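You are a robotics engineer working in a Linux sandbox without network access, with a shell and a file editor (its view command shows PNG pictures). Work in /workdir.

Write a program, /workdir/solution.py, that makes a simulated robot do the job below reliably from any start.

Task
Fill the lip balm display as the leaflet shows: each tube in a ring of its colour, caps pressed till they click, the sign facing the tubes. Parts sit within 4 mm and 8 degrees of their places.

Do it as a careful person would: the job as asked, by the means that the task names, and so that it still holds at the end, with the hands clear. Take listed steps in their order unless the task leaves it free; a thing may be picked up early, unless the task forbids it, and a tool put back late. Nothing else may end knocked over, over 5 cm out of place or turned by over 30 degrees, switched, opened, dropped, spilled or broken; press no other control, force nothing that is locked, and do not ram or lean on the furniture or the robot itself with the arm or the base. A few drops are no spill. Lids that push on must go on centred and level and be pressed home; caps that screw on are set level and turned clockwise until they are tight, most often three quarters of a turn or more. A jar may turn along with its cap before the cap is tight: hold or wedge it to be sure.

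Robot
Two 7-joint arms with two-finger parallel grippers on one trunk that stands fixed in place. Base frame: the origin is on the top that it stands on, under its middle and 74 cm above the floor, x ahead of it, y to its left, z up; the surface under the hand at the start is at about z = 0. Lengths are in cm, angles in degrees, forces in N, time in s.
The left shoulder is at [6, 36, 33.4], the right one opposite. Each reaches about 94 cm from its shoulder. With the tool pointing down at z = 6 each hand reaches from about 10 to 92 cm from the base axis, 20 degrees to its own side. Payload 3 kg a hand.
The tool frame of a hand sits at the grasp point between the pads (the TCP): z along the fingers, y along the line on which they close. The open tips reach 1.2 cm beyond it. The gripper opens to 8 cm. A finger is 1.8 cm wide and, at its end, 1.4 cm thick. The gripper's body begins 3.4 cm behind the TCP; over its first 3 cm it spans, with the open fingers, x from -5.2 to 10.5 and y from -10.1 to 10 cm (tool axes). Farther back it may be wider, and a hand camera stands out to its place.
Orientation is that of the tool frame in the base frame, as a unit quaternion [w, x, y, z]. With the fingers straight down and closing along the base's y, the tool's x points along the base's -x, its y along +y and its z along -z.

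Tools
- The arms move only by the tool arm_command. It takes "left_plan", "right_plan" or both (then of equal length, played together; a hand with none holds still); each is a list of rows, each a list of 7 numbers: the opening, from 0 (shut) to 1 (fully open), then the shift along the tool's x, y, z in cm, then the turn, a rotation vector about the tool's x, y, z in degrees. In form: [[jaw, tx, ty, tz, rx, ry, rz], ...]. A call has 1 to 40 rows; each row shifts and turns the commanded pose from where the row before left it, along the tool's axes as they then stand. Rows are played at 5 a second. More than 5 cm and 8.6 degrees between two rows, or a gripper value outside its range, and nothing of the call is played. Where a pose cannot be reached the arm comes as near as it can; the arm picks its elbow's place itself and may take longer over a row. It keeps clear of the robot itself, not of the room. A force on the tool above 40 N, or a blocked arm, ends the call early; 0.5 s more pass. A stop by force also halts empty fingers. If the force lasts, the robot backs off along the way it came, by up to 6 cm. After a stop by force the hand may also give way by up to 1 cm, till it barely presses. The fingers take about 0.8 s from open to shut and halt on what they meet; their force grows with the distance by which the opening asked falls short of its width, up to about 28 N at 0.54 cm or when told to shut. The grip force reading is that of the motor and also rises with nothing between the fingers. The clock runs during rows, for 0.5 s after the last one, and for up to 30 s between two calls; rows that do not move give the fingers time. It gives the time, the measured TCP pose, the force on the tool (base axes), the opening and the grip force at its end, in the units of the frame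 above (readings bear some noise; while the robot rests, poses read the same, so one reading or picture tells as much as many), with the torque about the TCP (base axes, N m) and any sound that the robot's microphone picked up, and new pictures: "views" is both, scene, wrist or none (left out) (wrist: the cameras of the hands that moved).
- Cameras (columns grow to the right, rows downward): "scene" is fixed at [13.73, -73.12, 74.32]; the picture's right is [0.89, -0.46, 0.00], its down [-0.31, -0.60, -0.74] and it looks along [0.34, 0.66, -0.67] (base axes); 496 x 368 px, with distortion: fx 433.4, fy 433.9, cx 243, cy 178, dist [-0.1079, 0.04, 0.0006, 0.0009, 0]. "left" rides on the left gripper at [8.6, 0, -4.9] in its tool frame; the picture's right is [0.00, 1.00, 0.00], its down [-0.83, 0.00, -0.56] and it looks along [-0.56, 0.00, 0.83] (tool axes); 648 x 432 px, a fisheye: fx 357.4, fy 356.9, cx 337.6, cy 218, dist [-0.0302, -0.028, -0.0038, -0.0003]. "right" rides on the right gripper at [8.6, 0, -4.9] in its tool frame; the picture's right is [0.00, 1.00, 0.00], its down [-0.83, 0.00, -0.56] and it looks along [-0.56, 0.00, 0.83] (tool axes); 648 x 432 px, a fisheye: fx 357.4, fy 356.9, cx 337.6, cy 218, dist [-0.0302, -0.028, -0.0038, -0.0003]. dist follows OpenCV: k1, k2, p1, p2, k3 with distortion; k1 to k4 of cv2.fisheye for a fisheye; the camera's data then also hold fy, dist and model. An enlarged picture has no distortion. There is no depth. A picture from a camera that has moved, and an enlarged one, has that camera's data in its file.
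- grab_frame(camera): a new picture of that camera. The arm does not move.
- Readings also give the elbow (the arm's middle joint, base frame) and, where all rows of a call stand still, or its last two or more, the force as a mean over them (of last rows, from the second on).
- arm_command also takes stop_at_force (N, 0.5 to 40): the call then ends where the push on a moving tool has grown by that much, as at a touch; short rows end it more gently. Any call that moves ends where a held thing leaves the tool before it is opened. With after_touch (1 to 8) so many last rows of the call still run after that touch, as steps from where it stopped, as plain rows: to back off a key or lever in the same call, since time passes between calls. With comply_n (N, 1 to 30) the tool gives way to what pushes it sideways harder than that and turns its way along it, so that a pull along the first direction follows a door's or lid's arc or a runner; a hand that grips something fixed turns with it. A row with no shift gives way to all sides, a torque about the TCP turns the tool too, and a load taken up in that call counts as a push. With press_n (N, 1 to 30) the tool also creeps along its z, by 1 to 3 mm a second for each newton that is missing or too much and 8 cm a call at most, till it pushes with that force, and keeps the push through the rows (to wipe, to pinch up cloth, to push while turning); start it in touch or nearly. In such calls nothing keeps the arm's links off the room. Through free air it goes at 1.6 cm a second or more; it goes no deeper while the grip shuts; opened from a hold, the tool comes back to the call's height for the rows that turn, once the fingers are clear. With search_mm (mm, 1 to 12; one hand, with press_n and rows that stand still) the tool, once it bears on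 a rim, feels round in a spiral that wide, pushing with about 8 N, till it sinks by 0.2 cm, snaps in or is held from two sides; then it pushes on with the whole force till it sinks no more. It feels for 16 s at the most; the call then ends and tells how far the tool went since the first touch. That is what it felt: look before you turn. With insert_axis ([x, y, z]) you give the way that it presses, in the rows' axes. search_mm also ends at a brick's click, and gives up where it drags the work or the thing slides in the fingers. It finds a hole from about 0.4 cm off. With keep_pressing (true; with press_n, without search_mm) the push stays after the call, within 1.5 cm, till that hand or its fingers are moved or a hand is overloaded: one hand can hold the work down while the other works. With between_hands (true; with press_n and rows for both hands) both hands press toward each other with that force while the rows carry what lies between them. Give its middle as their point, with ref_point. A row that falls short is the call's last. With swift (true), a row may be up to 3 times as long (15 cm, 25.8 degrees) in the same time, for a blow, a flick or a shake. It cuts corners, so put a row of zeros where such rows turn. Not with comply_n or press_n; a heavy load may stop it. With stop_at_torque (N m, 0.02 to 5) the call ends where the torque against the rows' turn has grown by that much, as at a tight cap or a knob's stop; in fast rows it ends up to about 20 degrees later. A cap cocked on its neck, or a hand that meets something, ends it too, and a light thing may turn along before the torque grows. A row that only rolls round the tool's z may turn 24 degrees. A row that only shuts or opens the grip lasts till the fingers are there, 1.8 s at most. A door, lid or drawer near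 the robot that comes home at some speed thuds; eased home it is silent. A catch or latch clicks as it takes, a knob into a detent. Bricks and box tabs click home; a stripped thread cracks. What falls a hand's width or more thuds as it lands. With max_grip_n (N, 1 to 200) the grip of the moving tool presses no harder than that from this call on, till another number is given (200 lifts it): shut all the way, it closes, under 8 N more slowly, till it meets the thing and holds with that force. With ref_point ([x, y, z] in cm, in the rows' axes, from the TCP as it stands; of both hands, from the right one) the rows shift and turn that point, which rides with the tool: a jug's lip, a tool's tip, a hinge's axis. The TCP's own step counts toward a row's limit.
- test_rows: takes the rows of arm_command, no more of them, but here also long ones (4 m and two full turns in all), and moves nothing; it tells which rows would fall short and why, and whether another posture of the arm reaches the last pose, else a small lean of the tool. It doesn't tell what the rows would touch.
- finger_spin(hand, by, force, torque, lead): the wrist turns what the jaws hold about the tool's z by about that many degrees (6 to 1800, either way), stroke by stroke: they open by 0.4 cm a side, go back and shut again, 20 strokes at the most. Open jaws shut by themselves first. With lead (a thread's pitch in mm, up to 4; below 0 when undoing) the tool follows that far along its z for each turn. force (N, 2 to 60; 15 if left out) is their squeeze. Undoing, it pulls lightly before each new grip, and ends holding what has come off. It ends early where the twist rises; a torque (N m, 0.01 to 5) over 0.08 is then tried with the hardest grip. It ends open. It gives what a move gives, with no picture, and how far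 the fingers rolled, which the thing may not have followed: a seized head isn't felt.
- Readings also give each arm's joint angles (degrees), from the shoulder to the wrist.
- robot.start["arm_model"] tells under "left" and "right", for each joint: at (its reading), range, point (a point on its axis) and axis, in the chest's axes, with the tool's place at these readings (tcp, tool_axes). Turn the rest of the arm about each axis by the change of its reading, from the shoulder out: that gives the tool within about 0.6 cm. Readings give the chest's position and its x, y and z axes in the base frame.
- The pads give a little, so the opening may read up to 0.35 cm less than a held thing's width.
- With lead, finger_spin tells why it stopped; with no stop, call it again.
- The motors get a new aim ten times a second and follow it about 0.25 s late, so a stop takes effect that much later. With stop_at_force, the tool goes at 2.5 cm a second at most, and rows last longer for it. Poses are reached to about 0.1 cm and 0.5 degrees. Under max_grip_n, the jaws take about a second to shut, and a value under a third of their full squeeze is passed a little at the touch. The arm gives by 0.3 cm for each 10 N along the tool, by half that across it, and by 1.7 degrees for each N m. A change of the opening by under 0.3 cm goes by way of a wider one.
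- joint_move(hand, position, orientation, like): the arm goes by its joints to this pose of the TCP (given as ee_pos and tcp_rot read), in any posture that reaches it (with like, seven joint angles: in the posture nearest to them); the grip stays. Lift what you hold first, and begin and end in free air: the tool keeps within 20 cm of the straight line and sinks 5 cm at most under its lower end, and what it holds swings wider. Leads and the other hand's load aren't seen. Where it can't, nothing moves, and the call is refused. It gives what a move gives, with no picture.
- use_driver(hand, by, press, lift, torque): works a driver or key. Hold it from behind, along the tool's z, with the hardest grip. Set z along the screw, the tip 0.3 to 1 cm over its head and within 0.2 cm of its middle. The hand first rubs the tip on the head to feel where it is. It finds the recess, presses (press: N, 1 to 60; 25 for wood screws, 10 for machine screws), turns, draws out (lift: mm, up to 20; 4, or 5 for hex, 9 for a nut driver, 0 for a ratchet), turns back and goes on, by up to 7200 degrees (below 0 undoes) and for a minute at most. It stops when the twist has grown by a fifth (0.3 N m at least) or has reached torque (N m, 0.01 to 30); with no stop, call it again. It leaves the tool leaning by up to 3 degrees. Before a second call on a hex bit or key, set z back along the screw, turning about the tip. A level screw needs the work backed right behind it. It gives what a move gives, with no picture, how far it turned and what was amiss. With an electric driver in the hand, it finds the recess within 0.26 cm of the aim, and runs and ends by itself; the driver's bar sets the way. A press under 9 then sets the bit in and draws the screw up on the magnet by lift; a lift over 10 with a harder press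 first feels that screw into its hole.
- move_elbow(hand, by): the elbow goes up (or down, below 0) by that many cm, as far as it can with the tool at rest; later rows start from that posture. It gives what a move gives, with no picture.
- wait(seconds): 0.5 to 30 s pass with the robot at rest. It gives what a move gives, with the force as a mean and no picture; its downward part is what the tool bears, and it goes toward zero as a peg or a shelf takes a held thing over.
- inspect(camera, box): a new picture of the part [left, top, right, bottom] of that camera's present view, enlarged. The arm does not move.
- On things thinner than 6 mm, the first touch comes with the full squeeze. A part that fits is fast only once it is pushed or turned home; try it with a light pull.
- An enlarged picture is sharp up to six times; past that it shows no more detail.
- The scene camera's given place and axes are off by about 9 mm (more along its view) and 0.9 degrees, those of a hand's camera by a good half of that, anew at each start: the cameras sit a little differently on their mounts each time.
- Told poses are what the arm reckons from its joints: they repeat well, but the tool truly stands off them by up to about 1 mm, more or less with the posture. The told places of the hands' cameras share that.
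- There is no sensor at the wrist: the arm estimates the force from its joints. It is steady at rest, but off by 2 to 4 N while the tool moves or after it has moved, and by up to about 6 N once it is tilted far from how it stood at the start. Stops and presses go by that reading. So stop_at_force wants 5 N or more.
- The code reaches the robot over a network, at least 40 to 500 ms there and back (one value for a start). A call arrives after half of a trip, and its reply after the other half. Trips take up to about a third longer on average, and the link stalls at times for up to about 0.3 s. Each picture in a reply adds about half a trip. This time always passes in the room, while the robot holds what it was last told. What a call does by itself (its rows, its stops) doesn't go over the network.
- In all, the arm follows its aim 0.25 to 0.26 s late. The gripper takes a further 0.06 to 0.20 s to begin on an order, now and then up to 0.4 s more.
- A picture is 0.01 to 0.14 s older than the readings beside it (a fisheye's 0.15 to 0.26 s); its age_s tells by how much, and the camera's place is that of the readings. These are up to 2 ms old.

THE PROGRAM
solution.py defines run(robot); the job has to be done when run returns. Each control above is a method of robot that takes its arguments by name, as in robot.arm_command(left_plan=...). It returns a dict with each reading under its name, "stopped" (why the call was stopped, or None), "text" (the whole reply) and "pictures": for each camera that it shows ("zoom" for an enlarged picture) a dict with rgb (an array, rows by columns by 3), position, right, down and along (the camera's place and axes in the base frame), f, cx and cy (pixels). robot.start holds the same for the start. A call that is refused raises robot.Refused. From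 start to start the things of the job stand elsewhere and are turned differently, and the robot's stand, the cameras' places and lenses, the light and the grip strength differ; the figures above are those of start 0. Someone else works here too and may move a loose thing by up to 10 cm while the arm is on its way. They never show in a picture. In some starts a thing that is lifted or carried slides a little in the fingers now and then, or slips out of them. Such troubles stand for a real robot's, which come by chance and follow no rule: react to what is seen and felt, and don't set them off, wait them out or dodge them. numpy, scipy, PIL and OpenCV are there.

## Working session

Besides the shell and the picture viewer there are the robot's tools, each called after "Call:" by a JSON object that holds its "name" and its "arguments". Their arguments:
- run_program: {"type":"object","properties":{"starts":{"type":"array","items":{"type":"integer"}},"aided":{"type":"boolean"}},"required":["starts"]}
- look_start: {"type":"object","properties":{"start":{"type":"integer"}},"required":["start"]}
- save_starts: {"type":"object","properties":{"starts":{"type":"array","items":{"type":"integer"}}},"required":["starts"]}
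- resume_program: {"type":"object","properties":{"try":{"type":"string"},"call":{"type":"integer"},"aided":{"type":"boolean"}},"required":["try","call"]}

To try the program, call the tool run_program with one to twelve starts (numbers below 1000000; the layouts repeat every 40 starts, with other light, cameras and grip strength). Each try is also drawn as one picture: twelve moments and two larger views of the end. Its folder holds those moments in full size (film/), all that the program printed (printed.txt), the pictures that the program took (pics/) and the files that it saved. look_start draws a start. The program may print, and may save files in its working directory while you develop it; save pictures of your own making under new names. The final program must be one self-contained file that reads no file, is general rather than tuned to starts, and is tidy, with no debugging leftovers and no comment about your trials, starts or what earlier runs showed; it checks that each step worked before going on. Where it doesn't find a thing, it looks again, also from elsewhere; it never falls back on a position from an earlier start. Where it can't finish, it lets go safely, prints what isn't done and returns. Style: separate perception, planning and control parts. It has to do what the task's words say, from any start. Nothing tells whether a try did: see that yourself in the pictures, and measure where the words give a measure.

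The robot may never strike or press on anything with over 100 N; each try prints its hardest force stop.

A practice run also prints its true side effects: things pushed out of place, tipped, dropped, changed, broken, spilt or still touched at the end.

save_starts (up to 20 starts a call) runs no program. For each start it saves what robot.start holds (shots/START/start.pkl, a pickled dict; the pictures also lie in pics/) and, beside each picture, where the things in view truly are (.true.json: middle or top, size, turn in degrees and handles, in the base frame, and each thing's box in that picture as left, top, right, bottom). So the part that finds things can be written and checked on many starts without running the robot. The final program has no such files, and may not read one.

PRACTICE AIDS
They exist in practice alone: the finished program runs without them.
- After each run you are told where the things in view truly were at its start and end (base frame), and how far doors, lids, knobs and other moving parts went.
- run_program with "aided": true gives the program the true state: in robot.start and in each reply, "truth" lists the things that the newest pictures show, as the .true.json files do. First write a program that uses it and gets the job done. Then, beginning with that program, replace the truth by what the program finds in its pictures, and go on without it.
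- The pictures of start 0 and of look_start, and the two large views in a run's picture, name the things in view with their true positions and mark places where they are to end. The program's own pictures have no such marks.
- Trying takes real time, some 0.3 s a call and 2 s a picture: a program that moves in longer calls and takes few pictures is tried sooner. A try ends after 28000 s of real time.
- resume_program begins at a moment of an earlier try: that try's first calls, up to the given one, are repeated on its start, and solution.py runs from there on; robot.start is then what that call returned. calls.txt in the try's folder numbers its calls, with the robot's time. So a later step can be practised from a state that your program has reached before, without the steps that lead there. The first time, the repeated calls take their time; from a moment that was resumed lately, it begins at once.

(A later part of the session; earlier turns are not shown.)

```bash
cd /workdir/dev; cat src/0_head.py src/2_perception.py
```

```text
"""Fill the lip balm display: back row, its caps, front row, its caps, sign.

The file has four parts: geometry (shapes and the things of the job),
perception (what the hand cameras show), planning (where a hand can go) and
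control (moving, gripping, fitting, and the order of the job).
Lengths are in cm, angles in degrees, forces in N, all in the base frame.
"""
from contextlib import suppress
from dataclasses import dataclass, field, replace
from functools import cached_property, lru_cache
from itertools import cycle, product

import cv2
import numpy as np
from scipy import ndimage
from scipy.spatial.transform import Rotation


# =============================================================================
# Perception
# =============================================================================

COLOURS = ("orange", "purple", "green")
PART_DOUBT = (0.3, 0.3, 0.05, 10.0, 0.5)
TUBE_DOUBT = (0.2, 0.2, 0.05, 0.1, 0.1)
LOAD_DOUBT = (0.3, 0.1, 0.3, 5.0)
SIGN_DOUBT = (0.3, 0.05, 0.01, 0.05)
SEAT_DOUBT = (0.1, 0.1, 0.1, 0.1, 0.1)


@dataclass
class Camera:
    """What has been learnt about one hand's camera."""
    mount: np.ndarray = field(default_factory=lambda: np.zeros(6))
    table_tint: np.ndarray = None


class View:
    """One picture of a hand camera, and where the hand was."""

    def __init__(self, picture, camera, tool_at, tool_axes, gap):
        self.picture, self.camera = picture, camera
        self.tool_at, self.tool_axes = tool_at, tool_axes
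        self.fingers = finger_shapes(tool_at, tool_axes, gap)
        self.focal = np.array([picture["f"], picture.get("fy", picture["f"])])
        self.middle = np.array([picture["cx"], picture["cy"]])
        self.fisheye = picture.get("model") == "fisheye"
        self.size = picture["rgb"].shape[:2]
        left, _, right = np.linalg.svd(np.array([picture[k] for k in ("right", "down", "along")]).T)
        self.told_axes = left @ right
        self.classes = {}
        self.remount()

    def remount(self):
        mount, tool = self.camera.mount, self.tool_axes
        self.eye = self.picture["position"] + tool @ mount[:3]
        self.axes = tool @ turned(mount[3:]) @ tool.T @ self.told_axes

    def project(self, points):
        q = (points - self.eye) @ self.axes
        if self.fisheye:
            radius = np.hypot(q[..., 0], q[..., 1]) + 1e-9
            angle = np.minimum(np.arctan2(radius, q[..., 2]), 1.3)
            scale = angle * np.polyval([*self.picture["dist"][::-1], 1.0], angle ** 2) / radius
        else:
            scale = 1.0 / np.maximum(q[..., 2], 0.1)
        return q[..., :2] * scale[..., None] * self.focal + self.middle

    @staticmethod
    def read(image, pixels):
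        flat = pixels.reshape(-1, 2).astype(np.float32)
        padded = np.pad(flat, ((0, -len(flat) % 1024), (0, 0))).reshape(-1, 1024, 2)
        values = cv2.remap(image, padded, None, cv2.INTER_LINEAR).reshape(-1, *image.shape[2:])
        return values[:len(flat)].reshape(pixels.shape[:-1] + image.shape[2:])

    def sample(self, image, points):
        return self.read(image, self.project(points))

    @cached_property
    def tint(self):
        """Red over green and blue over green, as logarithms: free of shading."""
        log = np.log(cv2.GaussianBlur(self.picture["rgb"].astype(np.float32), (0, 0), 0.8) + 4.0)
        return log[..., ::2] - log[..., 1:2]

    @cached_property
    def tone(self):
        """Tint and brightness together, for finding edges."""
        log = np.log(cv2.GaussianBlur(self.picture["rgb"].astype(np.float32), (0, 0), 0.8) + 12.0)
        return np.dstack([2.5 * (log[..., ::2] - log[..., 1:2]), log.mean(-1)])

    @cached_property
    def pallor(self):
        """The weakest channel: high on the white block, low on rings and in holes."""
        least = cv2.GaussianBlur(self.picture["rgb"].astype(np.float32), (0, 0), 0.8).min(-1)
        return np.dstack([least / (np.percentile(least, 90) + 1.0)] * 2)

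    def shade(self, name):
        """How well each pixel fits a class of colour, from 0 to 1."""
        if name not in self.classes:
            red, blue = np.moveaxis(self.tint - self.camera.table_tint, -1, 0)
            self.classes[name] = (255.0 * SHADES[name](red, blue) + 0.5).astype(np.uint8)
        return self.classes[name] * np.float32(1.0 / 255.0)

    @cached_property
    def inside(self):
        rows, columns = np.indices(self.size)
        offset = (np.dstack([columns, rows]) - self.middle) / self.focal
        inside = np.linalg.norm(offset, axis=-1) < (0.88 if self.fisheye else np.inf)
        inside[:2] = inside[-2:] = inside[:, :2] = inside[:, -2:] = False
        return inside

    def open_to(self, shapes, margin=0.3):
        """1 where the picture shows neither the hand nor any of these shapes."""
        mask = self.inside.astype(np.uint8)
        palm = Box(self.tool_at - 6.0 * self.tool_axes[:, 2], self.tool_axes, np.array([2.2, 10.2, 2.7]))
        for shape in [*shapes, *self.fingers, palm]:
            points = shape.skin(max(1.0, shape.span / 8))
            points = points[unit(points - self.eye) @ self.axes[:, 2] > 0.4]
            if len(points) > 2:
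                pixels = np.clip(self.project(points), -3000, 3000).astype(np.int32)
                border = 2 * margin * self.focal[0] / max(np.linalg.norm(shape.centre - self.eye), 15.0)
                hull = cv2.convexHull(pixels)
                cv2.fillConvexPoly(mask, hull, 0)
                cv2.polylines(mask, [hull], True, 0, max(1, int(border)))
        return mask.astype(np.float32)

    def sees(self, points, shapes):
        """Which of the points lie in the picture with no shape before them."""
        seen = self.sample(self.inside.astype(np.float32), points) > 0.99
        steps = np.arange(0.3, 12.0, 0.3)[:, None, None]
        rays = points + steps * unit(self.eye - points)
        for shape in [*shapes, *self.fingers]:
            if shape.distance(points[:1])[0] < 40.0:
                seen &= shape.distance(rays).min(0) > 0.03
        return seen


def paleness(red, blue):
    return (0.85 * blue - 0.53 * red) / 0.305


def warmth(red, blue):
    return red + 0.55 * blue


SHADES = {
    "white": lambda r, b: ramp(paleness(r, b), 0.3, 0.7) * ramp(np.abs(warmth(r, b) + 0.02), 0.14, 0.07),
    "orange": lambda r, b: ramp(r, 0.14, 0.28) * ramp(b, -0.12, -0.26),
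    "purple": lambda r, b: ramp(b, 0.34, 0.5),
    "green": lambda r, b: ramp(r, -0.24, -0.44),
    "ring": lambda r, b: np.max([SHADES[colour](r, b) for colour in COLOURS], axis=0),
    "yellow": lambda r, b: ramp(b, -0.2, -0.32) * ramp(np.abs(r - 0.02), 0.2, 0.12),
    "brown": lambda r, b: (ramp(warmth(r, b), 0.04, 0.08) * ramp(warmth(r, b), 0.26, 0.2)
                           * ramp(np.abs(b), 0.28, 0.22)),
    "cream": lambda r, b: ramp(warmth(r, b), -0.015, -0.045) * ramp(b, -0.15, -0.05) * ramp(r, -0.3, -0.2),
    "wood": lambda r, b: (ramp(np.abs(warmth(r, b)), 0.1, 0.06) * ramp(paleness(r, b), 0.5, 0.3)
                          * ramp(b, -0.32, -0.24)),
}


def table_tint(views):
    """The tint of the bare table: the commonest one in the work area."""
    points = lattice(np.arange(14.0, 48.0, 0.5), np.arange(-45.0, 45.0, 0.5), [0.0])
    tints = np.vstack([v.sample(v.tint, points)[v.sample(v.open_to([]), points) > 0.99] for v in views])
    middle = np.median(tints, axis=0)
    for _ in range(5):
        middle = tints[np.linalg.norm(tints - middle, axis=1) < 0.1].mean(0)
    return middle


def mosaic(views, masks, name, z):
    """Mean fit of a colour over the views at each cell of a level, and their number."""
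    plane = Grid.plane(z)
    total, count = np.zeros(Grid.SHAPE), np.zeros(Grid.SHAPE)
    for view, mask in zip(views, masks):
        values = view.sample(np.dstack([view.shade(name) * mask, mask]), plane)
        total += values[..., 0]
        count += values[..., 1]
    return total / np.maximum(count, 0.5), count


# --- Fitting outlines to edges ------------------------------------------------

@dataclass
class Fit:
    values: np.ndarray
    support: float


def nearest_edges(view, image, points, tangents, reach):
    """For outline points: the edge pixel, the normal, px per cm and the contrast."""
    pixels = view.project(points)
    along = unit(view.project(points + 0.01 * tangents) - pixels)
    normal = along[:, ::-1] * [1.0, -1.0]
    scale = view.focal[0] / np.linalg.norm(points - view.eye, axis=1)
    step = np.maximum(reach * scale, 2.5) / 10.0
    across = np.arange(-12, 13)[:, None, None, None] * (normal * step[:, None])
    beside = np.linspace(-0.06, 0.06, 5)[:, None, None] * (along * scale[:, None])
    profile = view.read(image, pixels + across + beside).mean(1)
    slope = np.linalg.norm(profile[4:] - profile[:-4], axis=-1)
    best = np.argmax(slope[1:-1] * np.exp(-0.5 * (np.arange(-9, 10)[:, None] / 9.0) ** 2), axis=0) + 1
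    before, peak, after = (slope[best + k, np.arange(len(points))] for k in (-1, 0, 1))
    shift = np.clip(0.5 * (before - after) / np.minimum(before - 2 * peak + after, -1e-6), -1.0, 1.0)
    contrast = (peak - np.percentile(slope, 20, axis=0)) / np.minimum(4 * step / 3.0, 1.0)
    return pixels + normal * ((best - 10 + shift) * step)[:, None], normal, scale, contrast


def fit_outline(views, outline, start, doubt, blockers, reaches=(0.25, 0.15, 0.08, 0.06), layer="tone"):
    """Move an outline onto the edges that the views show.

    outline(values, view) gives points, tangents and which of them face the view;
    doubt tells how far each value may be from start.
    """
    start = np.asarray(start, float)
    values, support = start.copy(), 0.0
    for reach in reaches:
        found = []
        for view in views:
            points, tangents, facing = outline(values, view)
            use = facing & view.sees(points, blockers)
            if use.any():
                edges = nearest_edges(view, getattr(view, layer), points[use], tangents[use], reach)
                found.append((view, use, *edges))
        if not found:
            return Fit(values, 0.0)
        trust = np.concatenate([ramp(f[5], 0.02, 0.2) for f in found])
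        tolerance = np.concatenate([np.maximum(0.25 * reach, 0.5 / f[4]) for f in found])

        def misses(v):
            return np.concatenate([((view.project(outline(v, view)[0][use]) - edge) * normal).sum(1) / scale
                                   for view, use, edge, normal, scale, _ in found])

        base = misses(values)
        slopes = np.stack([(misses(values + 1e-3 * e) - base) / 1e-3 for e in np.eye(len(values))], 1)
        change = np.zeros(len(values))
        for _ in range(8):
            weight = trust / (1.0 + ((base + slopes @ change) / tolerance) ** 2) / (3 * tolerance) ** 2
            prior = np.diag(1.0 / np.square(doubt))
            change = np.linalg.solve(slopes.T * weight @ slopes + prior,
                                     prior @ (start - values) - slopes.T * weight @ base)
        values = values + change
        agree = (np.abs(base + slopes @ change) < 2 * tolerance) & (trust > 0.2)
        support = agree.sum() / max(len(agree), 20)
    return Fit(values, support)


def circle(centre, first, second, radius, count):
    c, s, _ = direction(np.arange(count) * 360.0 / count).T[:, :, None]
    return centre + radius * (c * first + s * second), c * second - s * first


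def ring_outline(values, view):
    block = Block(values[:3], values[3])
    rims = [circle(centre, *np.eye(3)[:2], RING_RADIUS, 24) for centre in block.place(RINGS)]
    points, tangents = (np.vstack(arrays) for arrays in zip(*rims))
    return points, tangents, np.ones(len(points), bool)


SIDES = {"tube": ((0.1, 4.5, RADIUS["tube"]), (4.8, 5.8, NECK_RADIUS)), "cap": ((0.1, 1.8, RADIUS["cap"]),)}
RIMS = {"tube": ((0.0, RADIUS["tube"], -1), (BODY_LENGTH, NECK_RADIUS, 0), (LENGTH["tube"], BALM_RADIUS, 1)),
        "cap": ((0.0, RADIUS["cap"], -1), (LENGTH["cap"], CROWN_RADIUS, 1))}


def part_outline(part, eye):
    offset = eye - part.foot
    height = offset @ part.axis
    toward = unit(offset - height * part.axis + 1e-6)
    distance = max(offset @ toward, 1.0)
    side = np.cross(part.axis, toward)
    pieces = []
    for (low, high, radius), sense in product(SIDES[part.kind], (-1, 1)):
        graze = radius / distance
        line = (part.foot + spread(low, high, 0.2)[:, None] * part.axis
                + radius * (graze * toward + sense * np.sqrt(1 - graze ** 2) * side))
        pieces.append((line, np.tile(part.axis, (len(line), 1)), np.full(len(line), distance > 2.0)))
    for level, radius, end in RIMS[part.kind]:
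        centre = part.foot + level * part.axis
        points, tangents = circle(centre, toward, side, radius, 32)
        face_on = end * (height - level) > 0.5
        near = ((points - centre) @ toward > 0.25 * radius) & (distance > 2.0)
        pieces.append((points, tangents, (near & (radius != BALM_RADIUS)) | face_on))
    return tuple(np.concatenate(arrays) for arrays in zip(*pieces))


def measure_part(views, part, blockers, doubt, rough=False):
    """Refine a loose or seated part; doubt is for x, y, z, its turn and its lean."""
    def at(values):
        axes = turned(values[3] * UP) @ turned(values[4] * unit(np.cross(UP, part.axis) + [1e-6, 0, 0]))
        return replace(part, centre=values[:3], axis=axes @ part.axis)

    fit = fit_outline(views, lambda values, view: part_outline(at(values), view.eye),
                      [*part.centre, 0.0, 0.0], doubt, blockers, (0.4, 0.3) * rough + (0.25, 0.15, 0.08, 0.06))
    return at(fit.values), fit.support


def locate_part(views, part, blockers):
    """Measure a loose part that may be a few millimetres from where it is thought to be."""
    best = (part, 0.0)
    for shift in (np.zeros(3), *(0.35 * direction(np.arange(0.0, 360.0, 60.0)))):
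        if best[1] < 0.75:
            fit = measure_part(views, part.moved(np.eye(3), shift), blockers, PART_DOUBT, rough=True)
            best = max(best, fit, key=lambda result: result[1])
    return best


def shifted_load(load, values):
    """A held thing after a shift in the tool's frame and a turn about the closing line."""
    turn = about_y(values[3])
    return load.moved(turn, values[:3] + PAD_MIDDLE * (UP - turn @ UP))


def held_outline(load, view):
    thing = load.moved(view.tool_axes, view.tool_at)
    return sign_outline(thing, view.eye, 24) if thing.kind == "sign" else part_outline(thing, view.eye)


def neck_contrast(view, tube):
    """How clearly the coloured body ends and the white neck begins just where this pose has it."""
    side = unit(np.cross(tube.axis, view.eye - tube.centre))
    around = direction(np.arange(-40.0, 41.0, 10.0))[:, :2] @ [np.cross(side, tube.axis), side]
    body, neck = (np.percentile(view.sample(view.pallor, tube.foot + level * tube.axis + radius * around)[:, 0], 30)
                  for level, radius in ((BODY_LENGTH - 0.3, RADIUS["tube"]), (BODY_LENGTH + 0.3, NECK_RADIUS)))
    return ramp((neck + 0.02) / (body + 0.02), 1.1, 1.7)
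< truncated lines 324-400 >
...]
    for centre in block.place(RINGS):
        points = circle(centre, *np.eye(3)[:2], 0.9 * RING_RADIUS, 24)[0]
        colours.append(max(COLOURS, key=lambda c: sum(v.sample(v.shade(c), points).sum() for v in views)))
    return colours


def calibrate(camera, close_views, far_views, block):
    """Find how the camera sits on its hand from views of the rings.

    Gives the block, and how well the close views agree with it.
    """
    def outline(values, view):
        camera.mount = values[4:]
        view.remount()
        return ring_outline(values, view)

    values, doubt = [*block.origin, block.yaw, *np.zeros(6)], [1.0, 1.0, 0.1, 5.0] + [0.5] * 3 + [1.0] * 3
    close = fit_outline(close_views, outline, values, doubt, [], (1.1, 1.0, 0.7, 0.5, 0.3, 0.2, 0.1, 0.06), "pallor")
    values = fit_outline(close_views + far_views, outline, close.values, doubt, [], (0.5, 0.3, 0.2, 0.1, 0.06),
                         "pallor").values
    camera.mount = values[4:]
    for view in close_views + far_views:
        view.remount()
    return Block(values[:3], values[3]), close.support


# --- The sign -------------------------------------------------------------------

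def sign_outline(sign, eye, across=5):
    """The sign's edges that show from eye, and the rim of its flower."""
    local_eye = (eye - sign.centre) @ sign.axes
    pieces = []
    for k, first, second in product(range(3), (-1, 1), (-1, 1)):
        i, j = (k + 1) % 3, (k + 2) % 3
        line = np.zeros((across if k == 1 else 30, 3))
        line[:, k] = np.linspace(-1.0, 1.0, len(line)) * (0.5 if k == 1 else 0.95)
        line[:, i], line[:, j] = first, second
        shown = first * local_eye[i] > SIGN_HALF[i] or second * local_eye[j] > SIGN_HALF[j]
        pieces.append((line * SIGN_HALF, np.tile(np.eye(3)[k], (len(line), 1)), np.full(len(line), shown)))
    flower = circle(np.array([0.0, -SIGN_HALF[1], FLOWER_HEIGHT]), *np.eye(3)[::2], FLOWER_RADIUS, 32)
    pieces.append((*flower, np.full(32, unit(local_eye)[1] < -0.2)))
    points, tangents, facing = (np.concatenate(arrays) for arrays in zip(*pieces))
    return sign.centre + points @ sign.axes.T, tangents @ sign.axes.T, facing


def edge_field(views, masks, z):
    """At each cell of a level, the edge that the views agree on, as a complex number of twice its angle."""
    plane = Grid.plane(z)
    total, count = np.zeros(Grid.SHAPE, complex), np.zeros(Grid.SHAPE)
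    for view, mask in zip(views, masks):
        level = view.sample(np.dstack([cv2.GaussianBlur(view.tone, (0, 0), 1.5), mask]), plane)
        along_x, along_y = np.gradient(level[..., :3], axis=(0, 1))
        square = ((along_y - 1j * along_x) ** 2).sum(-1)
        total += level[..., 3] * square / (np.abs(square) + 0.04 ** 2)
        count += level[..., 3]
    return total / (count + 1.5)


def find_sign(views, scene):
    """The standing sign by its top edge, or None. Its cream side is the front."""
    known = scene.robot + scene.block.shapes() + scene.fitted()
    masks = [view.open_to(known) for view in views]
    level = TRAY_FLOOR + SIGN_HALF[2]
    edges = edge_field(views, masks, level + SIGN_HALF[2])
    local = np.moveaxis(np.mgrid[-34:35, -34:35], 0, -1) * Grid.STEP
    best, turn = np.full(Grid.SHAPE, -1.0), np.zeros(Grid.SHAPE)
    for yaw in np.arange(0.0, 180.0, 3.0):
        along, across = np.moveaxis(np.abs(local @ about_z(yaw)[:2, :2]), -1, 0)
        kernel = ramp(across, 0.4, 0.15) * np.select([along < SIGN_HALF[0], along < SIGN_HALF[0] + 1.5], [1.0, -1.0])
        aligned = (edges * np.exp(-2j * np.radians(yaw))).real.astype(np.float32)
        score = cv2.filter2D(aligned, -1, kernel / kernel.clip(0).sum(), borderType=cv2.BORDER_CONSTANT)
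        best, turn = np.maximum(best, score), np.where(score > best, yaw, turn)
    peaks = sorted(map(tuple, np.argwhere(best == ndimage.maximum_filter(best, 17))), key=lambda cell: -best[cell])
    face = lattice(np.arange(-6.0, 6.1, 1.0), [-SIGN_HALF[1]], np.arange(-2.0, 5.6, 1.0))

    def cream(sign):
        points = sign.centre + face @ sign.axes.T
        weights = [ramp(unit(sign.centre - view.eye) @ sign.axes[:, 1], 0.1, 0.3) * view.sample(mask, points)
                   for view, mask in zip(views, masks)]
        fits = [view.sample(np.maximum(view.shade("cream"), view.shade("white")), points) for view in views]
        return np.sum(np.multiply(weights, fits)) / (np.sum(weights) + 10.0)

    found = []
    for cell in peaks[:4]:
        sides = [Sign(np.array([*Grid.point(cell), level]), about_z(turn[cell] + flip)) for flip in (0.0, 180.0)]
        sign, support = measure_sign(views, max(sides, key=cream), known)
        if support > 0.38 and cream(sign) > 0.15:
            found.append((support + best[cell], sign))
    return max(found, key=lambda pair: pair[0])[1] if found else None


def measure_sign(views, sign, blockers):
    """Refine the sign that stands in its holder."""
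    def at(values):
        return Sign(values[:3], about_z(values[3]))

    fit = fit_outline(views, lambda values, view: sign_outline(at(values), view.eye), [*sign.centre, sign.yaw],
                      [0.5, 0.5, 0.1, 2.0], blockers + [sign.holder()], (0.7, 0.4, 0.25, 0.15))
    return at(fit.values), fit.support


def lean_in_slot(views, seat, blockers):
    """How far the sign leans in its slot, or None where it is not there."""
    def outline(values, view):
        axes = about_z(seat.yaw + values[3]) @ turned([values[4], 0.0, 0.0])
        return sign_outline(Sign(seat.foot + seat.axes @ values[:3] + SIGN_HALF[2] * axes[:, 2], axes), view.eye)

    fit = max((fit_outline(views, outline, [0.0, 0.0, 0.0, 0.0, lean], [0.3, 0.05, 0.1, 0.3, 1.5], blockers,
                           (0.4, 0.25, 0.15, 0.1)) for lean in spread(-4.6, 4.6, 2.3)), key=lambda fit: fit.support)
    return abs(fit.values[4]) if fit.support > 0.45 and norms(fit.values[:3]) < 0.5 else None


# --- Trays, leaflet and clutter ---------------------------------------------------

def largest_patch(mask):
    labels, count = ndimage.label(mask)
    return labels == np.argmax(np.bincount(labels.ravel())[1:]) + 1 if count else mask


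def find_trays(views, scene):
    masks = [view.open_to(scene.large()) for view in views]
    trays = []
    for name in ("yellow", "brown"):
        fits = (mosaic(views, masks, name, TRAY_RIM)[0] > 0.5).astype(np.uint8)
        patch = largest_patch(cv2.morphologyEx(fits, cv2.MORPH_OPEN, Grid.disc(0.8)))
        if patch.sum() * Grid.STEP ** 2 > 100.0:
            centre, size, angle = cv2.minAreaRect(Grid.point(np.argwhere(patch)).astype(np.float32))
            trays.append(Box(np.array([*centre, 0.0]), about_z(angle), np.array([*size, 2 * TRAY_FLOOR]) / 2))
    return trays


def find_leaflet(views, scene):
    """The leaning leaflet, from the straight line where its white face meets the table."""
    masks = [view.open_to(scene.large()) for view in views]
    white, count = mosaic(views, masks, "white", 0.0)
    white = cv2.morphologyEx(((white > 0.5) & (count > 0.5)).astype(np.uint8), cv2.MORPH_OPEN, Grid.disc(0.6))
    bare = (mosaic(views, masks, "wood", 0.0)[0] > 0.5).astype(np.float32)
    behind = cv2.blur(white.astype(np.float32), (1, 16), anchor=(0, 0))
    before = cv2.blur(bare, (1, 6), anchor=(0, 5))
    border = (white[1:] > white[:-1]) & (behind[1:] > 0.7) & (before[:-1] > 0.5)
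    points = Grid.point(np.argwhere(border) + [0.5, 0.0])
    if len(points) < 40:
        return None
    lines = [(yaw, points @ direction(yaw)[:2]) for yaw in np.arange(-20.0, 20.1, 0.5)]
    votes = [(np.abs(depth[:, None] - depth) < 0.3) for _, depth in lines]
    k = int(np.argmax([v.sum(1).max() for v in votes]))
    yaw, depth = lines[k]
    on_line = votes[k][votes[k].sum(1).argmax()]
    if on_line.sum() < 40:
        return None
    axes = about_z(yaw)
    across = spread(Grid.LOW[1], Grid.HIGH[1], Grid.STEP)
    strip = np.stack([np.full_like(across, depth[on_line].mean() + 0.8), across, 0 * across], 1) @ axes.T
    stretch = ndimage.binary_closing((white > 0)[Grid.cell(strip)] | (count < 0.5)[Grid.cell(strip)], np.ones(12))
    labels = ndimage.label(stretch)[0]
    votes = labels[np.clip(np.searchsorted(across, points[on_line] @ axes[:2, 1]), 0, len(across) - 1)]
    ends = across[labels == np.bincount(votes[votes > 0], minlength=2).argmax()][[0, -1]]
    foot = axes @ [depth[on_line].mean(), ends.mean(), 0.0]
    half = np.array([7.0, np.ptp(ends) / 2 + 0.5, LEAFLET_LENGTH / 2])
    axes = axes @ about_y(LEAFLET_LEAN)
    return Box(foot + axes @ (half * [1, 0, 1]), axes, half)


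def find_clutter(views, scene):
    """Cells where no view shows the bare table or a tray's floor behind."""
    masks = [view.open_to(scene.large() + scene.fitted() + [p.shape for p in scene.loose], 0.2) for view in views]
    footprints, below = [], True
    for z in Clutter.LEVELS:
        plane = Grid.plane(z - 0.3)
        bare, count = np.zeros(Grid.SHAPE), np.zeros(Grid.SHAPE)
        for view, mask in zip(views, masks):
            ground = np.minimum(view.shade("wood") + view.shade("yellow") + view.shade("brown"), 1.0)
            values = view.sample(np.dstack([ground * mask, mask]), plane)
            bare += values[..., 0]
            count += values[..., 1]
        taken = ((count > 1.5) & (bare < 0.25 * count) & below).astype(np.uint8)
        below = cv2.morphologyEx(taken, cv2.MORPH_OPEN, Grid.disc(0.1 + 0.25 * z)) > 0
        footprints.append(below)
    return Clutter(footprints)


# --- Tubes and caps -----------------------------------------------------------------

def silhouette_score(views, masks, kind, colour, centres, axes):
    """How well parts at these places stand out from their ground on all sides, from 0 to 1."""
    tube, margin = kind == "tube", 0.22
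    half = (BODY_LENGTH if tube else LENGTH[kind]) / 2
    bodies = centres + axes * (half - LENGTH[kind] / 2)
    stations = np.linspace(-0.4 if tube else -0.75, 0.75, 4)
    pattern = np.array([(0.0, side, t, 0.0) for side in (-1, 1) for t in stations]
                       + [(-end * np.cos(a), np.sin(a), end, 1.0) for end in (-1, 1)
                          for a in np.radians([-60.0, -20.0, 20.0, 60.0])])
    total, count = np.zeros(len(centres)), np.zeros(len(centres))
    for view, mask in zip(views, masks):
        sight = unit(view.eye - bodies)
        facing = (sight * axes).sum(1, keepdims=True)
        toward = unit(sight - facing * axes + 1e-6)
        frame = np.stack([toward * np.sign(facing), np.cross(axes, toward), axes], 1)
        layers = np.dstack([view.shade(colour), mask])
        inner, outer = (view.sample(layers, bodies[:, None] + (pattern[:, :3] * np.stack(
            [np.full(16, RADIUS[kind] + m)] * 2 + [half + m * pattern[:, 3]], 1)) @ frame)
                        for m in (-margin, margin))
        shown = (inner[..., 1] * outer[..., 1]).reshape(-1, 4, 4)
        weight = shown.mean(2)
        contrast = (shown * (inner[..., 0] - outer[..., 0]).reshape(-1, 4, 4)).mean(2) / (weight + 1e-6)
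        needed = np.ones(4)
        if tube:
            spots = (centres + 0.6 * toward)[:, None] + axes[:, None] * np.array([0.3, 0.9, 2.0, 2.4])[:, None]
            pallor = view.sample(view.pallor, spots)[..., 0] + 0.03
            contrast[:, 3] = ramp(pallor[:, 2:].mean(1) / pallor[:, :2].mean(1), 1.15, 1.7)
            weight, needed[2] = weight * ramp(np.abs(facing), 0.99, 0.9), 0.0
        mean = (weight * contrast).sum(1) / (weight.sum(1) + 1e-6)
        worst = (mean[:, None] + needed * weight * (contrast - mean[:, None])).min(1)
        trust = weight.mean(1) ** 2 * np.minimum(45.0 / norms(view.eye - bodies), 2.0) ** 2
        total += trust * (mean + worst) / 2
        count += trust
    return total / (count + 0.15)


def settle(views, masks, part):
    """The pose near this one whose silhouette fits best. Only a lying part may be propped up."""
    lying = not part.upright
    propped = lying and len(views) > 2
    stencil = lattice(*([-1.0, 0.0, 1.0] if free else [0.0] for free in (True, True, propped, lying, propped)))
    turn = 20.0 / LENGTH[part.kind]
    values = np.array([*part.centre, heading(part.axis), angle_between(part.axis, UP)])
    for size in (1.0, 1.0, 1.0, 0.5, 0.5, 0.25):
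        trials = values + size * stencil * [0.15, 0.15, 0.15, turn, turn]
        axes, rise = direction(*trials[:, 3:].T), trials[:, 2] - part.centre[2]
        scores = silhouette_score(views, masks, part.kind, part.colour, trials[:, :3], axes)
        scores -= 0.2 * np.abs(rise) + lying * 2.0 * np.maximum(np.abs(axes[:, 2]) * LENGTH[part.kind] / 2 - rise, 0.0)
        values = trials[np.argmax(scores - 1e-3 * np.abs(stencil).sum(1))]
    return replace(part, centre=values[:3], axis=direction(*values[3:]), score=float(scores.max()))


def find_parts(views, scene, near=None, within=np.inf):
    """All loose tubes and caps, standing or lying, that the views show."""
    known = scene.large() + scene.fitted()
    masks = [view.open_to(known) for view in views]
    plane = Grid.plane(0.0)
    taken = known + [Yielding(shape, -1.5) for shape in scene.robot]
    area = np.min([shape.distance(plane + UP) for shape in taken], axis=0) > 0.3
    if near is not None:
        area &= np.linalg.norm(plane[..., :2] - near[:2], axis=-1) < within
    trials = []
    for colour in ("white", *COLOURS):
        kind = "cap" if colour == "white" else "tube"
        for height, turns in ((LENGTH[kind] / 2, [None]), (RADIUS[kind], np.arange(0.0, 360.0, 15.0))):
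            fits = mosaic(views, masks, colour, height + 0.3)[0].astype(np.float32)
            core, ground = (cv2.GaussianBlur(fits, (0, 0), sigma / Grid.STEP) for sigma in (0.3, 1.4))
            seeds = area & (core > 0.4) & (core - ground > 0.17)
            if len(turns) > 1:
                seeds[1::2], seeds[:, 1::2] = False, False
            centres = plane[seeds] + (scene.floor(plane[seeds]) + height)[:, None] * UP
            for turn in turns[:12 if kind == "cap" else None] if seeds.any() else ():
                axis = UP if turn is None else direction(turn)
                scores = silhouette_score(views, masks, kind, colour, centres, np.tile(axis, (len(centres), 1)))
                trials += [Part(kind, colour, c, axis, s) for c, s in zip(centres, scores) if s > 0.17]
    parts = []
    while trials:
        first = max(trials, key=lambda p: p.score)
        group = [p for p in trials if p.colour == first.colour and first.shape.distance(p.centre) < 0.6]
        trials = [p for p in trials if p not in group]
        rivals = [max(kin, key=lambda p: p.score)
                  for kin in ([p for p in group if p.upright == up] for up in (True, False)) if kin]
        part = max((settle(views, masks, p) for p in rivals), key=lambda p: p.score + 0.04 * p.upright)
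        if part.score > 0.2 and all(other.shape.distance(part.shape.skin(0.5)).min() > -0.3 for other in parts):
            parts.append(part)
    return parts
```

```bash
cd /workdir/dev; cat src/4_control.py | head -400
```

```text
# =============================================================================
# Control
# =============================================================================

class Trouble(Exception):
    """A step did not go as planned."""


class Surprise(Trouble):
    """A trouble after which things may no longer be where they were seen."""


class Stuck(Trouble):
    """An arm did not get where it was sent."""


class Hand:
    """Moves one arm and takes its camera's pictures."""

    def __init__(self, robot, name):
        self.robot, self.name = robot, name
        self.arm = Arm(name, robot.start["arm_model"][name], np.array(robot.start["chest position"]))
        self.camera = Camera()
        self.reading = robot.start
        self.opening = 8.0
        self.load = None
        self.parked = self.clicked = False
        self.first_view = self.view(robot.start["pictures"][name])

    @property
    def at(self):
        return np.array(self.reading[f"{self.name}_ee_pos"])

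    @property
    def axes(self):
        w, x, y, z = self.reading[f"{self.name}_tcp_rot"]
        return Rotation.from_quat([x, y, z, w]).as_matrix()

    @property
    def gap(self):
        return self.reading[f"{self.name}_finger_gap"]

    @property
    def force(self):
        return np.array(self.reading[f"{self.name}_ft_force"])

    @property
    def joints(self):
        return np.array(self.reading[f"{self.name}_joint angles"])

    @property
    def pose(self):
        yaw = heading(self.axes[:, 1]) - 90.0
        fingers = self.axes[:, 2] @ about_z(yaw)
        return Pose(self.at, yaw, float(np.degrees(np.arctan2(-fingers[0], -fingers[2]))))

    @property
    def held(self):
        """The load in the base frame."""
        return self.load.moved(self.axes, self.at)

    def rows(self, poses, step, turn=8.3):
        """Rows from where the tool is through the poses."""
        rows, at, axes = [], self.at, self.axes
        for pose in poses:
            spin = Rotation.from_matrix(axes.T @ pose.axes).as_rotvec(degrees=True)
            count = int(max(norms(pose.at - at) / step, norms(spin) / turn)) + 1
            for _ in range(count):
                rows.append([self.opening / 8.0, *((pose.at - at) @ axes / count), *(spin / count)])
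                axes = axes @ turned(spin / count)
            at = pose.at
        return [[float(value) for value in row] for row in rows]

    def still(self, count):
        return [[self.opening / 8.0, 0.0, 0.0, 0.0, 0.0, 0.0, 0.0]] * count

    def play(self, rows, **options):
        """Play rows. Gives the reason if they were stopped."""
        self.parked = False
        for first in range(0, len(rows), 40):
            self.reading = self.robot.arm_command(**{f"{self.name}_plan": rows[first:first + 40]},
                                                  views="none", **options)
            self.clicked |= "snap" in self.reading["text"]
            if self.reading["stopped"]:
                break
        if self.load and self.gap < 0.5 * width_across(self.load):
            name, self.load = self.load.name, None
            raise Surprise(f"the {name} slipped from the fingers")
        return self.reading["stopped"]

    def go(self, *poses, step=4.6):
        """Move through free air, and make sure that the tool got there."""
        for way in (poses, poses[-1:]):
            stopped = self.play(self.rows(way, step) + self.still(2))
            if stopped:
                raise Surprise(f"the {self.name} arm was {stopped}")
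            miss = norms(self.at - poses[-1].at)
            if miss < 0.5 and np.abs(self.axes - poses[-1].axes).max() < 0.05:
                return
            if miss > 3.0:
                break
        raise Stuck(f"the {self.name} arm fell short")

    def lower(self, pose, force, step=0.2):
        """Go gently to a pose, or till something pushes back. Tells whether it did."""
        return bool(self.play(self.rows([pose], step) + self.still(1), stop_at_force=force))

    def nudge(self, rise, step=0.2):
        """Raise the commanded pose straight up, whatever the tool bears."""
        count = int(abs(rise) / step) + 1
        shift = [float(value) for value in self.axes[2] * rise / count]
        return bool(self.play([[self.opening / 8.0, *shift, 0.0, 0.0, 0.0]] * count + self.still(1)))

    def set_opening(self, opening):
        self.opening = float(np.clip(opening, 0.0, 8.0))
        self.play(self.still(2))

    def let_go(self):
        self.load = None
        self.set_opening(self.gap + RELEASE_SLACK + 0.1)

    def press(self):
        """Push straight down, a little harder each time, till something clicks. Then ease off."""
        level, rest, pressed = self.at[2], self.force[2], 0.0
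        for depth in (0.9, 0.25, 0.25, 0.25):
            if self.clicked or self.force[2] - rest > 26.0:
                break
            if self.nudge(-depth):
                return
            pressed += depth
        self.nudge(pressed - (level - self.at[2]), 0.4)

    def reaches(self, poses):
        rows = self.rows(poses, 60.0, 100.0)[:40]
        while norms(np.array(rows)[:, 1:4]).sum() > 390.0 or norms(np.array(rows)[:, 4:]).sum() > 700.0:
            rows.pop()
        return "every row is in reach" in self.robot.test_rows(**{f"{self.name}_plan": rows})["text"]

    def swing(self, pose):
        """Go by the joints to a pose high up, in the arm's plain posture with the elbow up."""
        joints, (x, y, z, w) = self.arm.posture(pose), Rotation.from_matrix(pose.axes).as_quat().tolist()
        if joints is not None:
            with suppress(self.robot.Refused):
                self.reading = self.robot.joint_move(hand=self.name, position=pose.at.tolist(),
                                                     orientation=[w, x, y, z], like=joints.tolist())

    def view(self, picture):
        return View(picture, self.camera, self.at, self.axes, self.gap)

    def look(self, target=None, radius=None):
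        """The whole picture, or an enlarged one of radius round target."""
        if target is None:
            return self.view(self.robot.grab_frame(camera=self.name)["pictures"][self.name])
        first = self.first_view
        local = (target - self.at) @ self.axes
        middle = first.project(first.tool_at + first.tool_axes @ local)
        half = int(np.clip(first.focal[0] * radius / norms(local - LENS), 54, 214))
        column, row = np.clip(middle, half, np.array(first.size[::-1]) - half).astype(int)
        box = [int(v) for v in (column - half, row - half, column + half, row + half)]
        return self.view(self.robot.inspect(camera=self.name, box=box)["pictures"]["zoom"])


class Mover:
    """Takes the hands about the table, one at a time, and has them look."""
    SURVEY = [(53.0, 14.0, -90.0), (38.0, 14.0, 0.0), (24.0, 14.0, 0.0),
              (24.0, 42.0, 0.0), (38.0, 42.0, 0.0), (53.0, 42.0, -90.0)]

    def __init__(self, hands, planner):
        self.hands, self.planner = hands, planner
        self.survey_shifts = cycle((0.0, -7.0, 6.0))

    def travel(self, hand, goal):
        legs = self.planner.route(hand.arm, hand.pose, goal, max(hand.opening, hand.gap), hand.load)
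        if legs is None:
            raise Trouble("there is no free way")
        for leg in legs:
            if len(leg) > 1 or norms(leg[0].at - hand.at) > 0.3 or np.abs(leg[0].axes - hand.axes).max() > 0.03:
                hand.go(*leg, step=1.5 if leg[-1].at[2] < hand.at[2] and len(leg) < 3 else 4.6)

    def can_visit(self, hand, *visits):
        """Whether the arm gets from where it is through each visit: a list of poses that begins in the open."""
        poses = [hand.pose]
        for visit in visits:
            legs = self.planner.route(hand.arm, poses[-1], visit[0], 3.0, hand.load)
            if legs is None:
                return False
            poses += [pose for leg in legs for pose in leg[(len(leg) - 1) % 4::4]] + visit[1:]
        return hand.reaches(poses[1:])

    def draw_in(self, hand):
        if hand.at[2] < 24.0:
            self.travel(hand, hand.arm.drawn_in(hand.pose))
        else:
            hand.go(hand.arm.drawn_in(hand.pose))

    def fly(self, hand, goal):
        """Go to a pose high over the table, where nothing stands."""
        if hand.at[2] < 29.0 or hand.at[0] > 55.0:
            self.draw_in(hand)
        hand.go(*hand.arm.sweep(hand.pose, goal))

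    def park(self, hand):
        if not hand.parked:
            self.fly(hand, hand.arm.aside())
            hand.parked = True

    def back_off(self, hand, stuck):
        """Get a hand clear of the things after a trouble, and a stuck arm into its plain posture."""
        with suppress(Trouble):
            if hand.at[2] < 16.0:
                hand.nudge(4.0, 1.0)
            if stuck:
                hand.nudge(max(26.0 - hand.at[2], 0.0), 2.0)
                if hand.at[2] > 20.0:
                    hand.swing(hand.arm.drawn_in(hand.pose))

    def take_turn(self, hand):
        """Clear the table for this hand."""
        for other in self.hands:
            if other is not hand:
                self.park(other)
        if abs(hand.joints[2]) > 40.0 and not hand.load:
            self.draw_in(hand)
            hand.swing(hand.pose)

    def by_readiness(self):
        return sorted(self.hands, key=lambda hand: hand.parked)

    def survey(self):
        """Views of the whole table, each time from other places."""
        views, shift = [], next(self.survey_shifts)
        for hand in self.by_readiness():
            self.take_turn(hand)
            side, hand.opening = hand.arm.side, 8.0
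            for x, y, yaw in self.SURVEY[::-1 if hand.parked else 1]:
                pose = Pose(np.array([x, (y + shift) * side, 38.0]), yaw * side, 30.0)
                self.fly(hand, pose.shifted(-pose.axes @ LENS))
                views.append(hand.look())
        return views

    def views_round(self, target, distances, count, radius=None, hand=None, **ways):
        """Views of a place from several sides, enlarged to radius if that is given.

        They are taken by the given hand, else by whichever hand gets there.
        """
        views = []
        for hand in [hand] if hand else self.by_readiness():
            for pose in self.planner.viewpoints(hand.arm, target, distances, count + 4, **ways):
                if len(views) < count:
                    self.take_turn(hand)
                    if self.can_visit(hand, [pose]):
                        self.travel(hand, pose)
                        views.append(hand.look(target, radius) if radius else hand.look())
            if len(views) > 1:
                break
        return views


class Watcher:
    """Keeps the scene true to what the cameras show."""

    def __init__(self, mover, scene):
        self.mover, self.scene = mover, scene

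    def get_to_know(self):
        """Find the block, learn both cameras on it, and then find all else."""
        scene, hands = self.scene, self.mover.hands
        for hand in hands:
            hand.camera.mount = np.zeros(6)
        views = self.mover.survey()
        own = {hand: [view for view in views if view.camera is hand.camera] for hand in hands}
        for hand in hands:
            hand.camera.table_tint = table_tint(own[hand])
        scene.block = find_block(views, scene)
        if scene.block is None:
            raise Trouble("the display is not in sight")
        self.find_fixtures(views)
        for hand in self.mover.by_readiness():
            close = self.mover.views_round(scene.block.place([0.0, -1.0, 3.8]), (21.0, 26.0), 4, 10.0, hand)
            scene.block, support = calibrate(hand.camera, close, own[hand], scene.block)
            if support < 0.75:
                raise Trouble("the pictures of the display do not agree")
        scene.colours = ring_colours(views, scene.block)
        self.find_fixtures(views)
        self.find_loose(views)
        if scene.sign is None:
            raise Trouble("the sign is not in sight")

    def find_fixtures(self, views):
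        scene = self.scene
        scene.leaflet = None
        if not scene.sign_fitted:
            scene.sign = find_sign(views, scene) or scene.sign
            scene.holder = scene.sign.holder() if scene.sign else scene.holder
        scene.leaflet = find_leaflet(views, scene)
        scene.trays = find_trays(views, scene)

    def find_loose(self, views):
        self.scene.loose = self.scene.likeliest(find_parts(views, self.scene))
        self.scene.clutter = find_clutter(views, self.scene)

    def find_block_again(self, views):
        scene = self.scene
        block, support = measure_block(views, scene.block, scene.fitted(), rough=True)
        if support < 0.5:
            block = find_block(views, scene)
            if block is None:
                raise Trouble("the display is not in sight")
            block, _ = measure_block(views, block, replace(scene, block=block).fitted(), rough=True)
        scene.block = block
        if scene.sign_fitted:
            scene.sign = block.sign_seat()

    def look_everywhere(self):
        views = self.mover.survey()
        self.find_block_again(views)
        self.take_stock()
        self.find_fixtures(views)
        self.find_loose(views)

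    def look_round(self, place):
        """Find the loose parts near a place anew. Those that the views cannot show are kept."""
        scene = self.scene
        views = self.mover.views_round(place * [1, 1, 0] + UP, (28.0, 33.0), 3)
        if len(views) < 2:
            return self.look_everywhere()
        found = find_parts(views, scene, place, 13.0)
        kept = [part for part in scene.loose if all(new.shape.distance(part.centre) > 0.5 for new in found)
                and (norms((part.centre - place)[:2]) > 12.0
                     or sum(view.sees(part.centre[None], scene.large())[0] for view in views) < 2)]
        scene.loose = scene.likeliest(kept + found)

    def take_stock(self):
        """See which rings hold tubes and caps, how far these are on, and whether the sign stands in its slot."""
        scene = self.scene
        views = self.mover.views_round(scene.block.place([0.0, -1.0, 6.5]), (27.0, 31.0), 3, 11.0)
        self.find_block_again(views)
        for ring in range(len(RINGS)):
            blockers = scene.large() + scene.fitted(ring)
            seeing = [view for view in views if view.sees(scene.seat("cap", ring).centre[None], blockers)[0]]
            if seeing:
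                tube, cap = (height_in_seat(seeing, scene.seat(kind, ring), blockers) for kind in ("tube", "cap"))
                scene.note_seen(ring, tube is not None or cap is not None, cap)
        if scene.sign_fitted or scene.sign is None:
            seat = scene.seat("sign")
            scene.sign_fitted = lean_in_slot(views, seat, scene.block.shapes() + scene.fitted()) is not None
            scene.sign = seat if scene.sign_fitted else None

    def lose(self, part):
        self.scene.loose.remove(part)
        self.look_round(part.centre)
        raise Trouble(f"the {part.name} is no longer as it was seen")

    def check_ends(self, cap):
        """Look at a cap's ends from close by, to tell the closed one from the open one."""
        yaws = heading(cap.axis) + np.add.outer([0.0, 180.0], [0.0, 20.0, -20.0, 40.0, -40.0]).ravel()
        ways = {} if abs(cap.axis[2]) > 0.9 else dict(yaws=yaws, pitches=(-25.0, -12.0))
        views = (self.mover.views_round(cap.centre, (17.0, 21.0), 3, 3.0, **ways)
                 or self.mover.views_round(cap.centre, (24.0, 29.0), 3, 3.0))
        fits = [locate_part([view], cap, self.scene.solids(but=cap)) for view in views]
        votes = [closed_end(view, seen) for view, (seen, support) in zip(views, fits) if support > 0.3]
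        if views and not votes:
            self.lose(cap)
        cap.axis, cap.ends_known = cap.axis * (-1.0 if sum(votes) < 0.0 else 1.0), True

    def sight_part(self, hand, grasp):
        """Measure a part on the way down to it, or first from the side if it is hidden from above."""
        scene, mover, planner, known = self.scene, self.mover, self.mover.planner, grasp.thing
        lookout, blockers = planner.lookout(grasp), scene.solids(but=known)
        if lookout:
            mover.travel(hand, lookout)
            views = [hand.look()]
        else:
            views = mover.views_round(known.centre, (18.0, 24.0), 2, 9.0, hand)
        part, support = locate_part(views, known, blockers)
        if views and support < 0.35:
            self.lose(known)
        strangers = [new for new in find_parts(views, scene, known.centre, 11.0)
                     if new.score > 0.6 and all(old.shape.distance(new.centre) > 1.0 for old in scene.loose)]
        if strangers and planner.rooms([grasp.pose], grasp.gap, [new.shape for new in strangers])[0] < TIGHT:
            self.look_round(known.centre)
            raise Trouble(f"something has been put beside the {known.name}")
        mover.travel(hand, grasp.following(part).shifted(grasp.entry))
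        if planner.shows(hand.pose, known):
            close = hand.look(part.centre, LENGTH[part.kind] / 2 + 1.5)
            part, support = locate_part([close], part, blockers)
            if support < 0.45:
                self.lose(known)
            if known.kind == "cap" and not known.ends_known and closed_end(close, part) < 0.0:
                self.check_ends(known)
                raise Trouble("the cap's top was in doubt")
        return part

    def sight_sign(self, hand, grasp):
        pose, views = self.mover.planner.lookout(grasp), []
        for spot in (pose.shifted(-6.0 * grasp.thing.axes[:, 1]), pose):
            self.mover.travel(hand, spot)
            views.append(hand.look())
```

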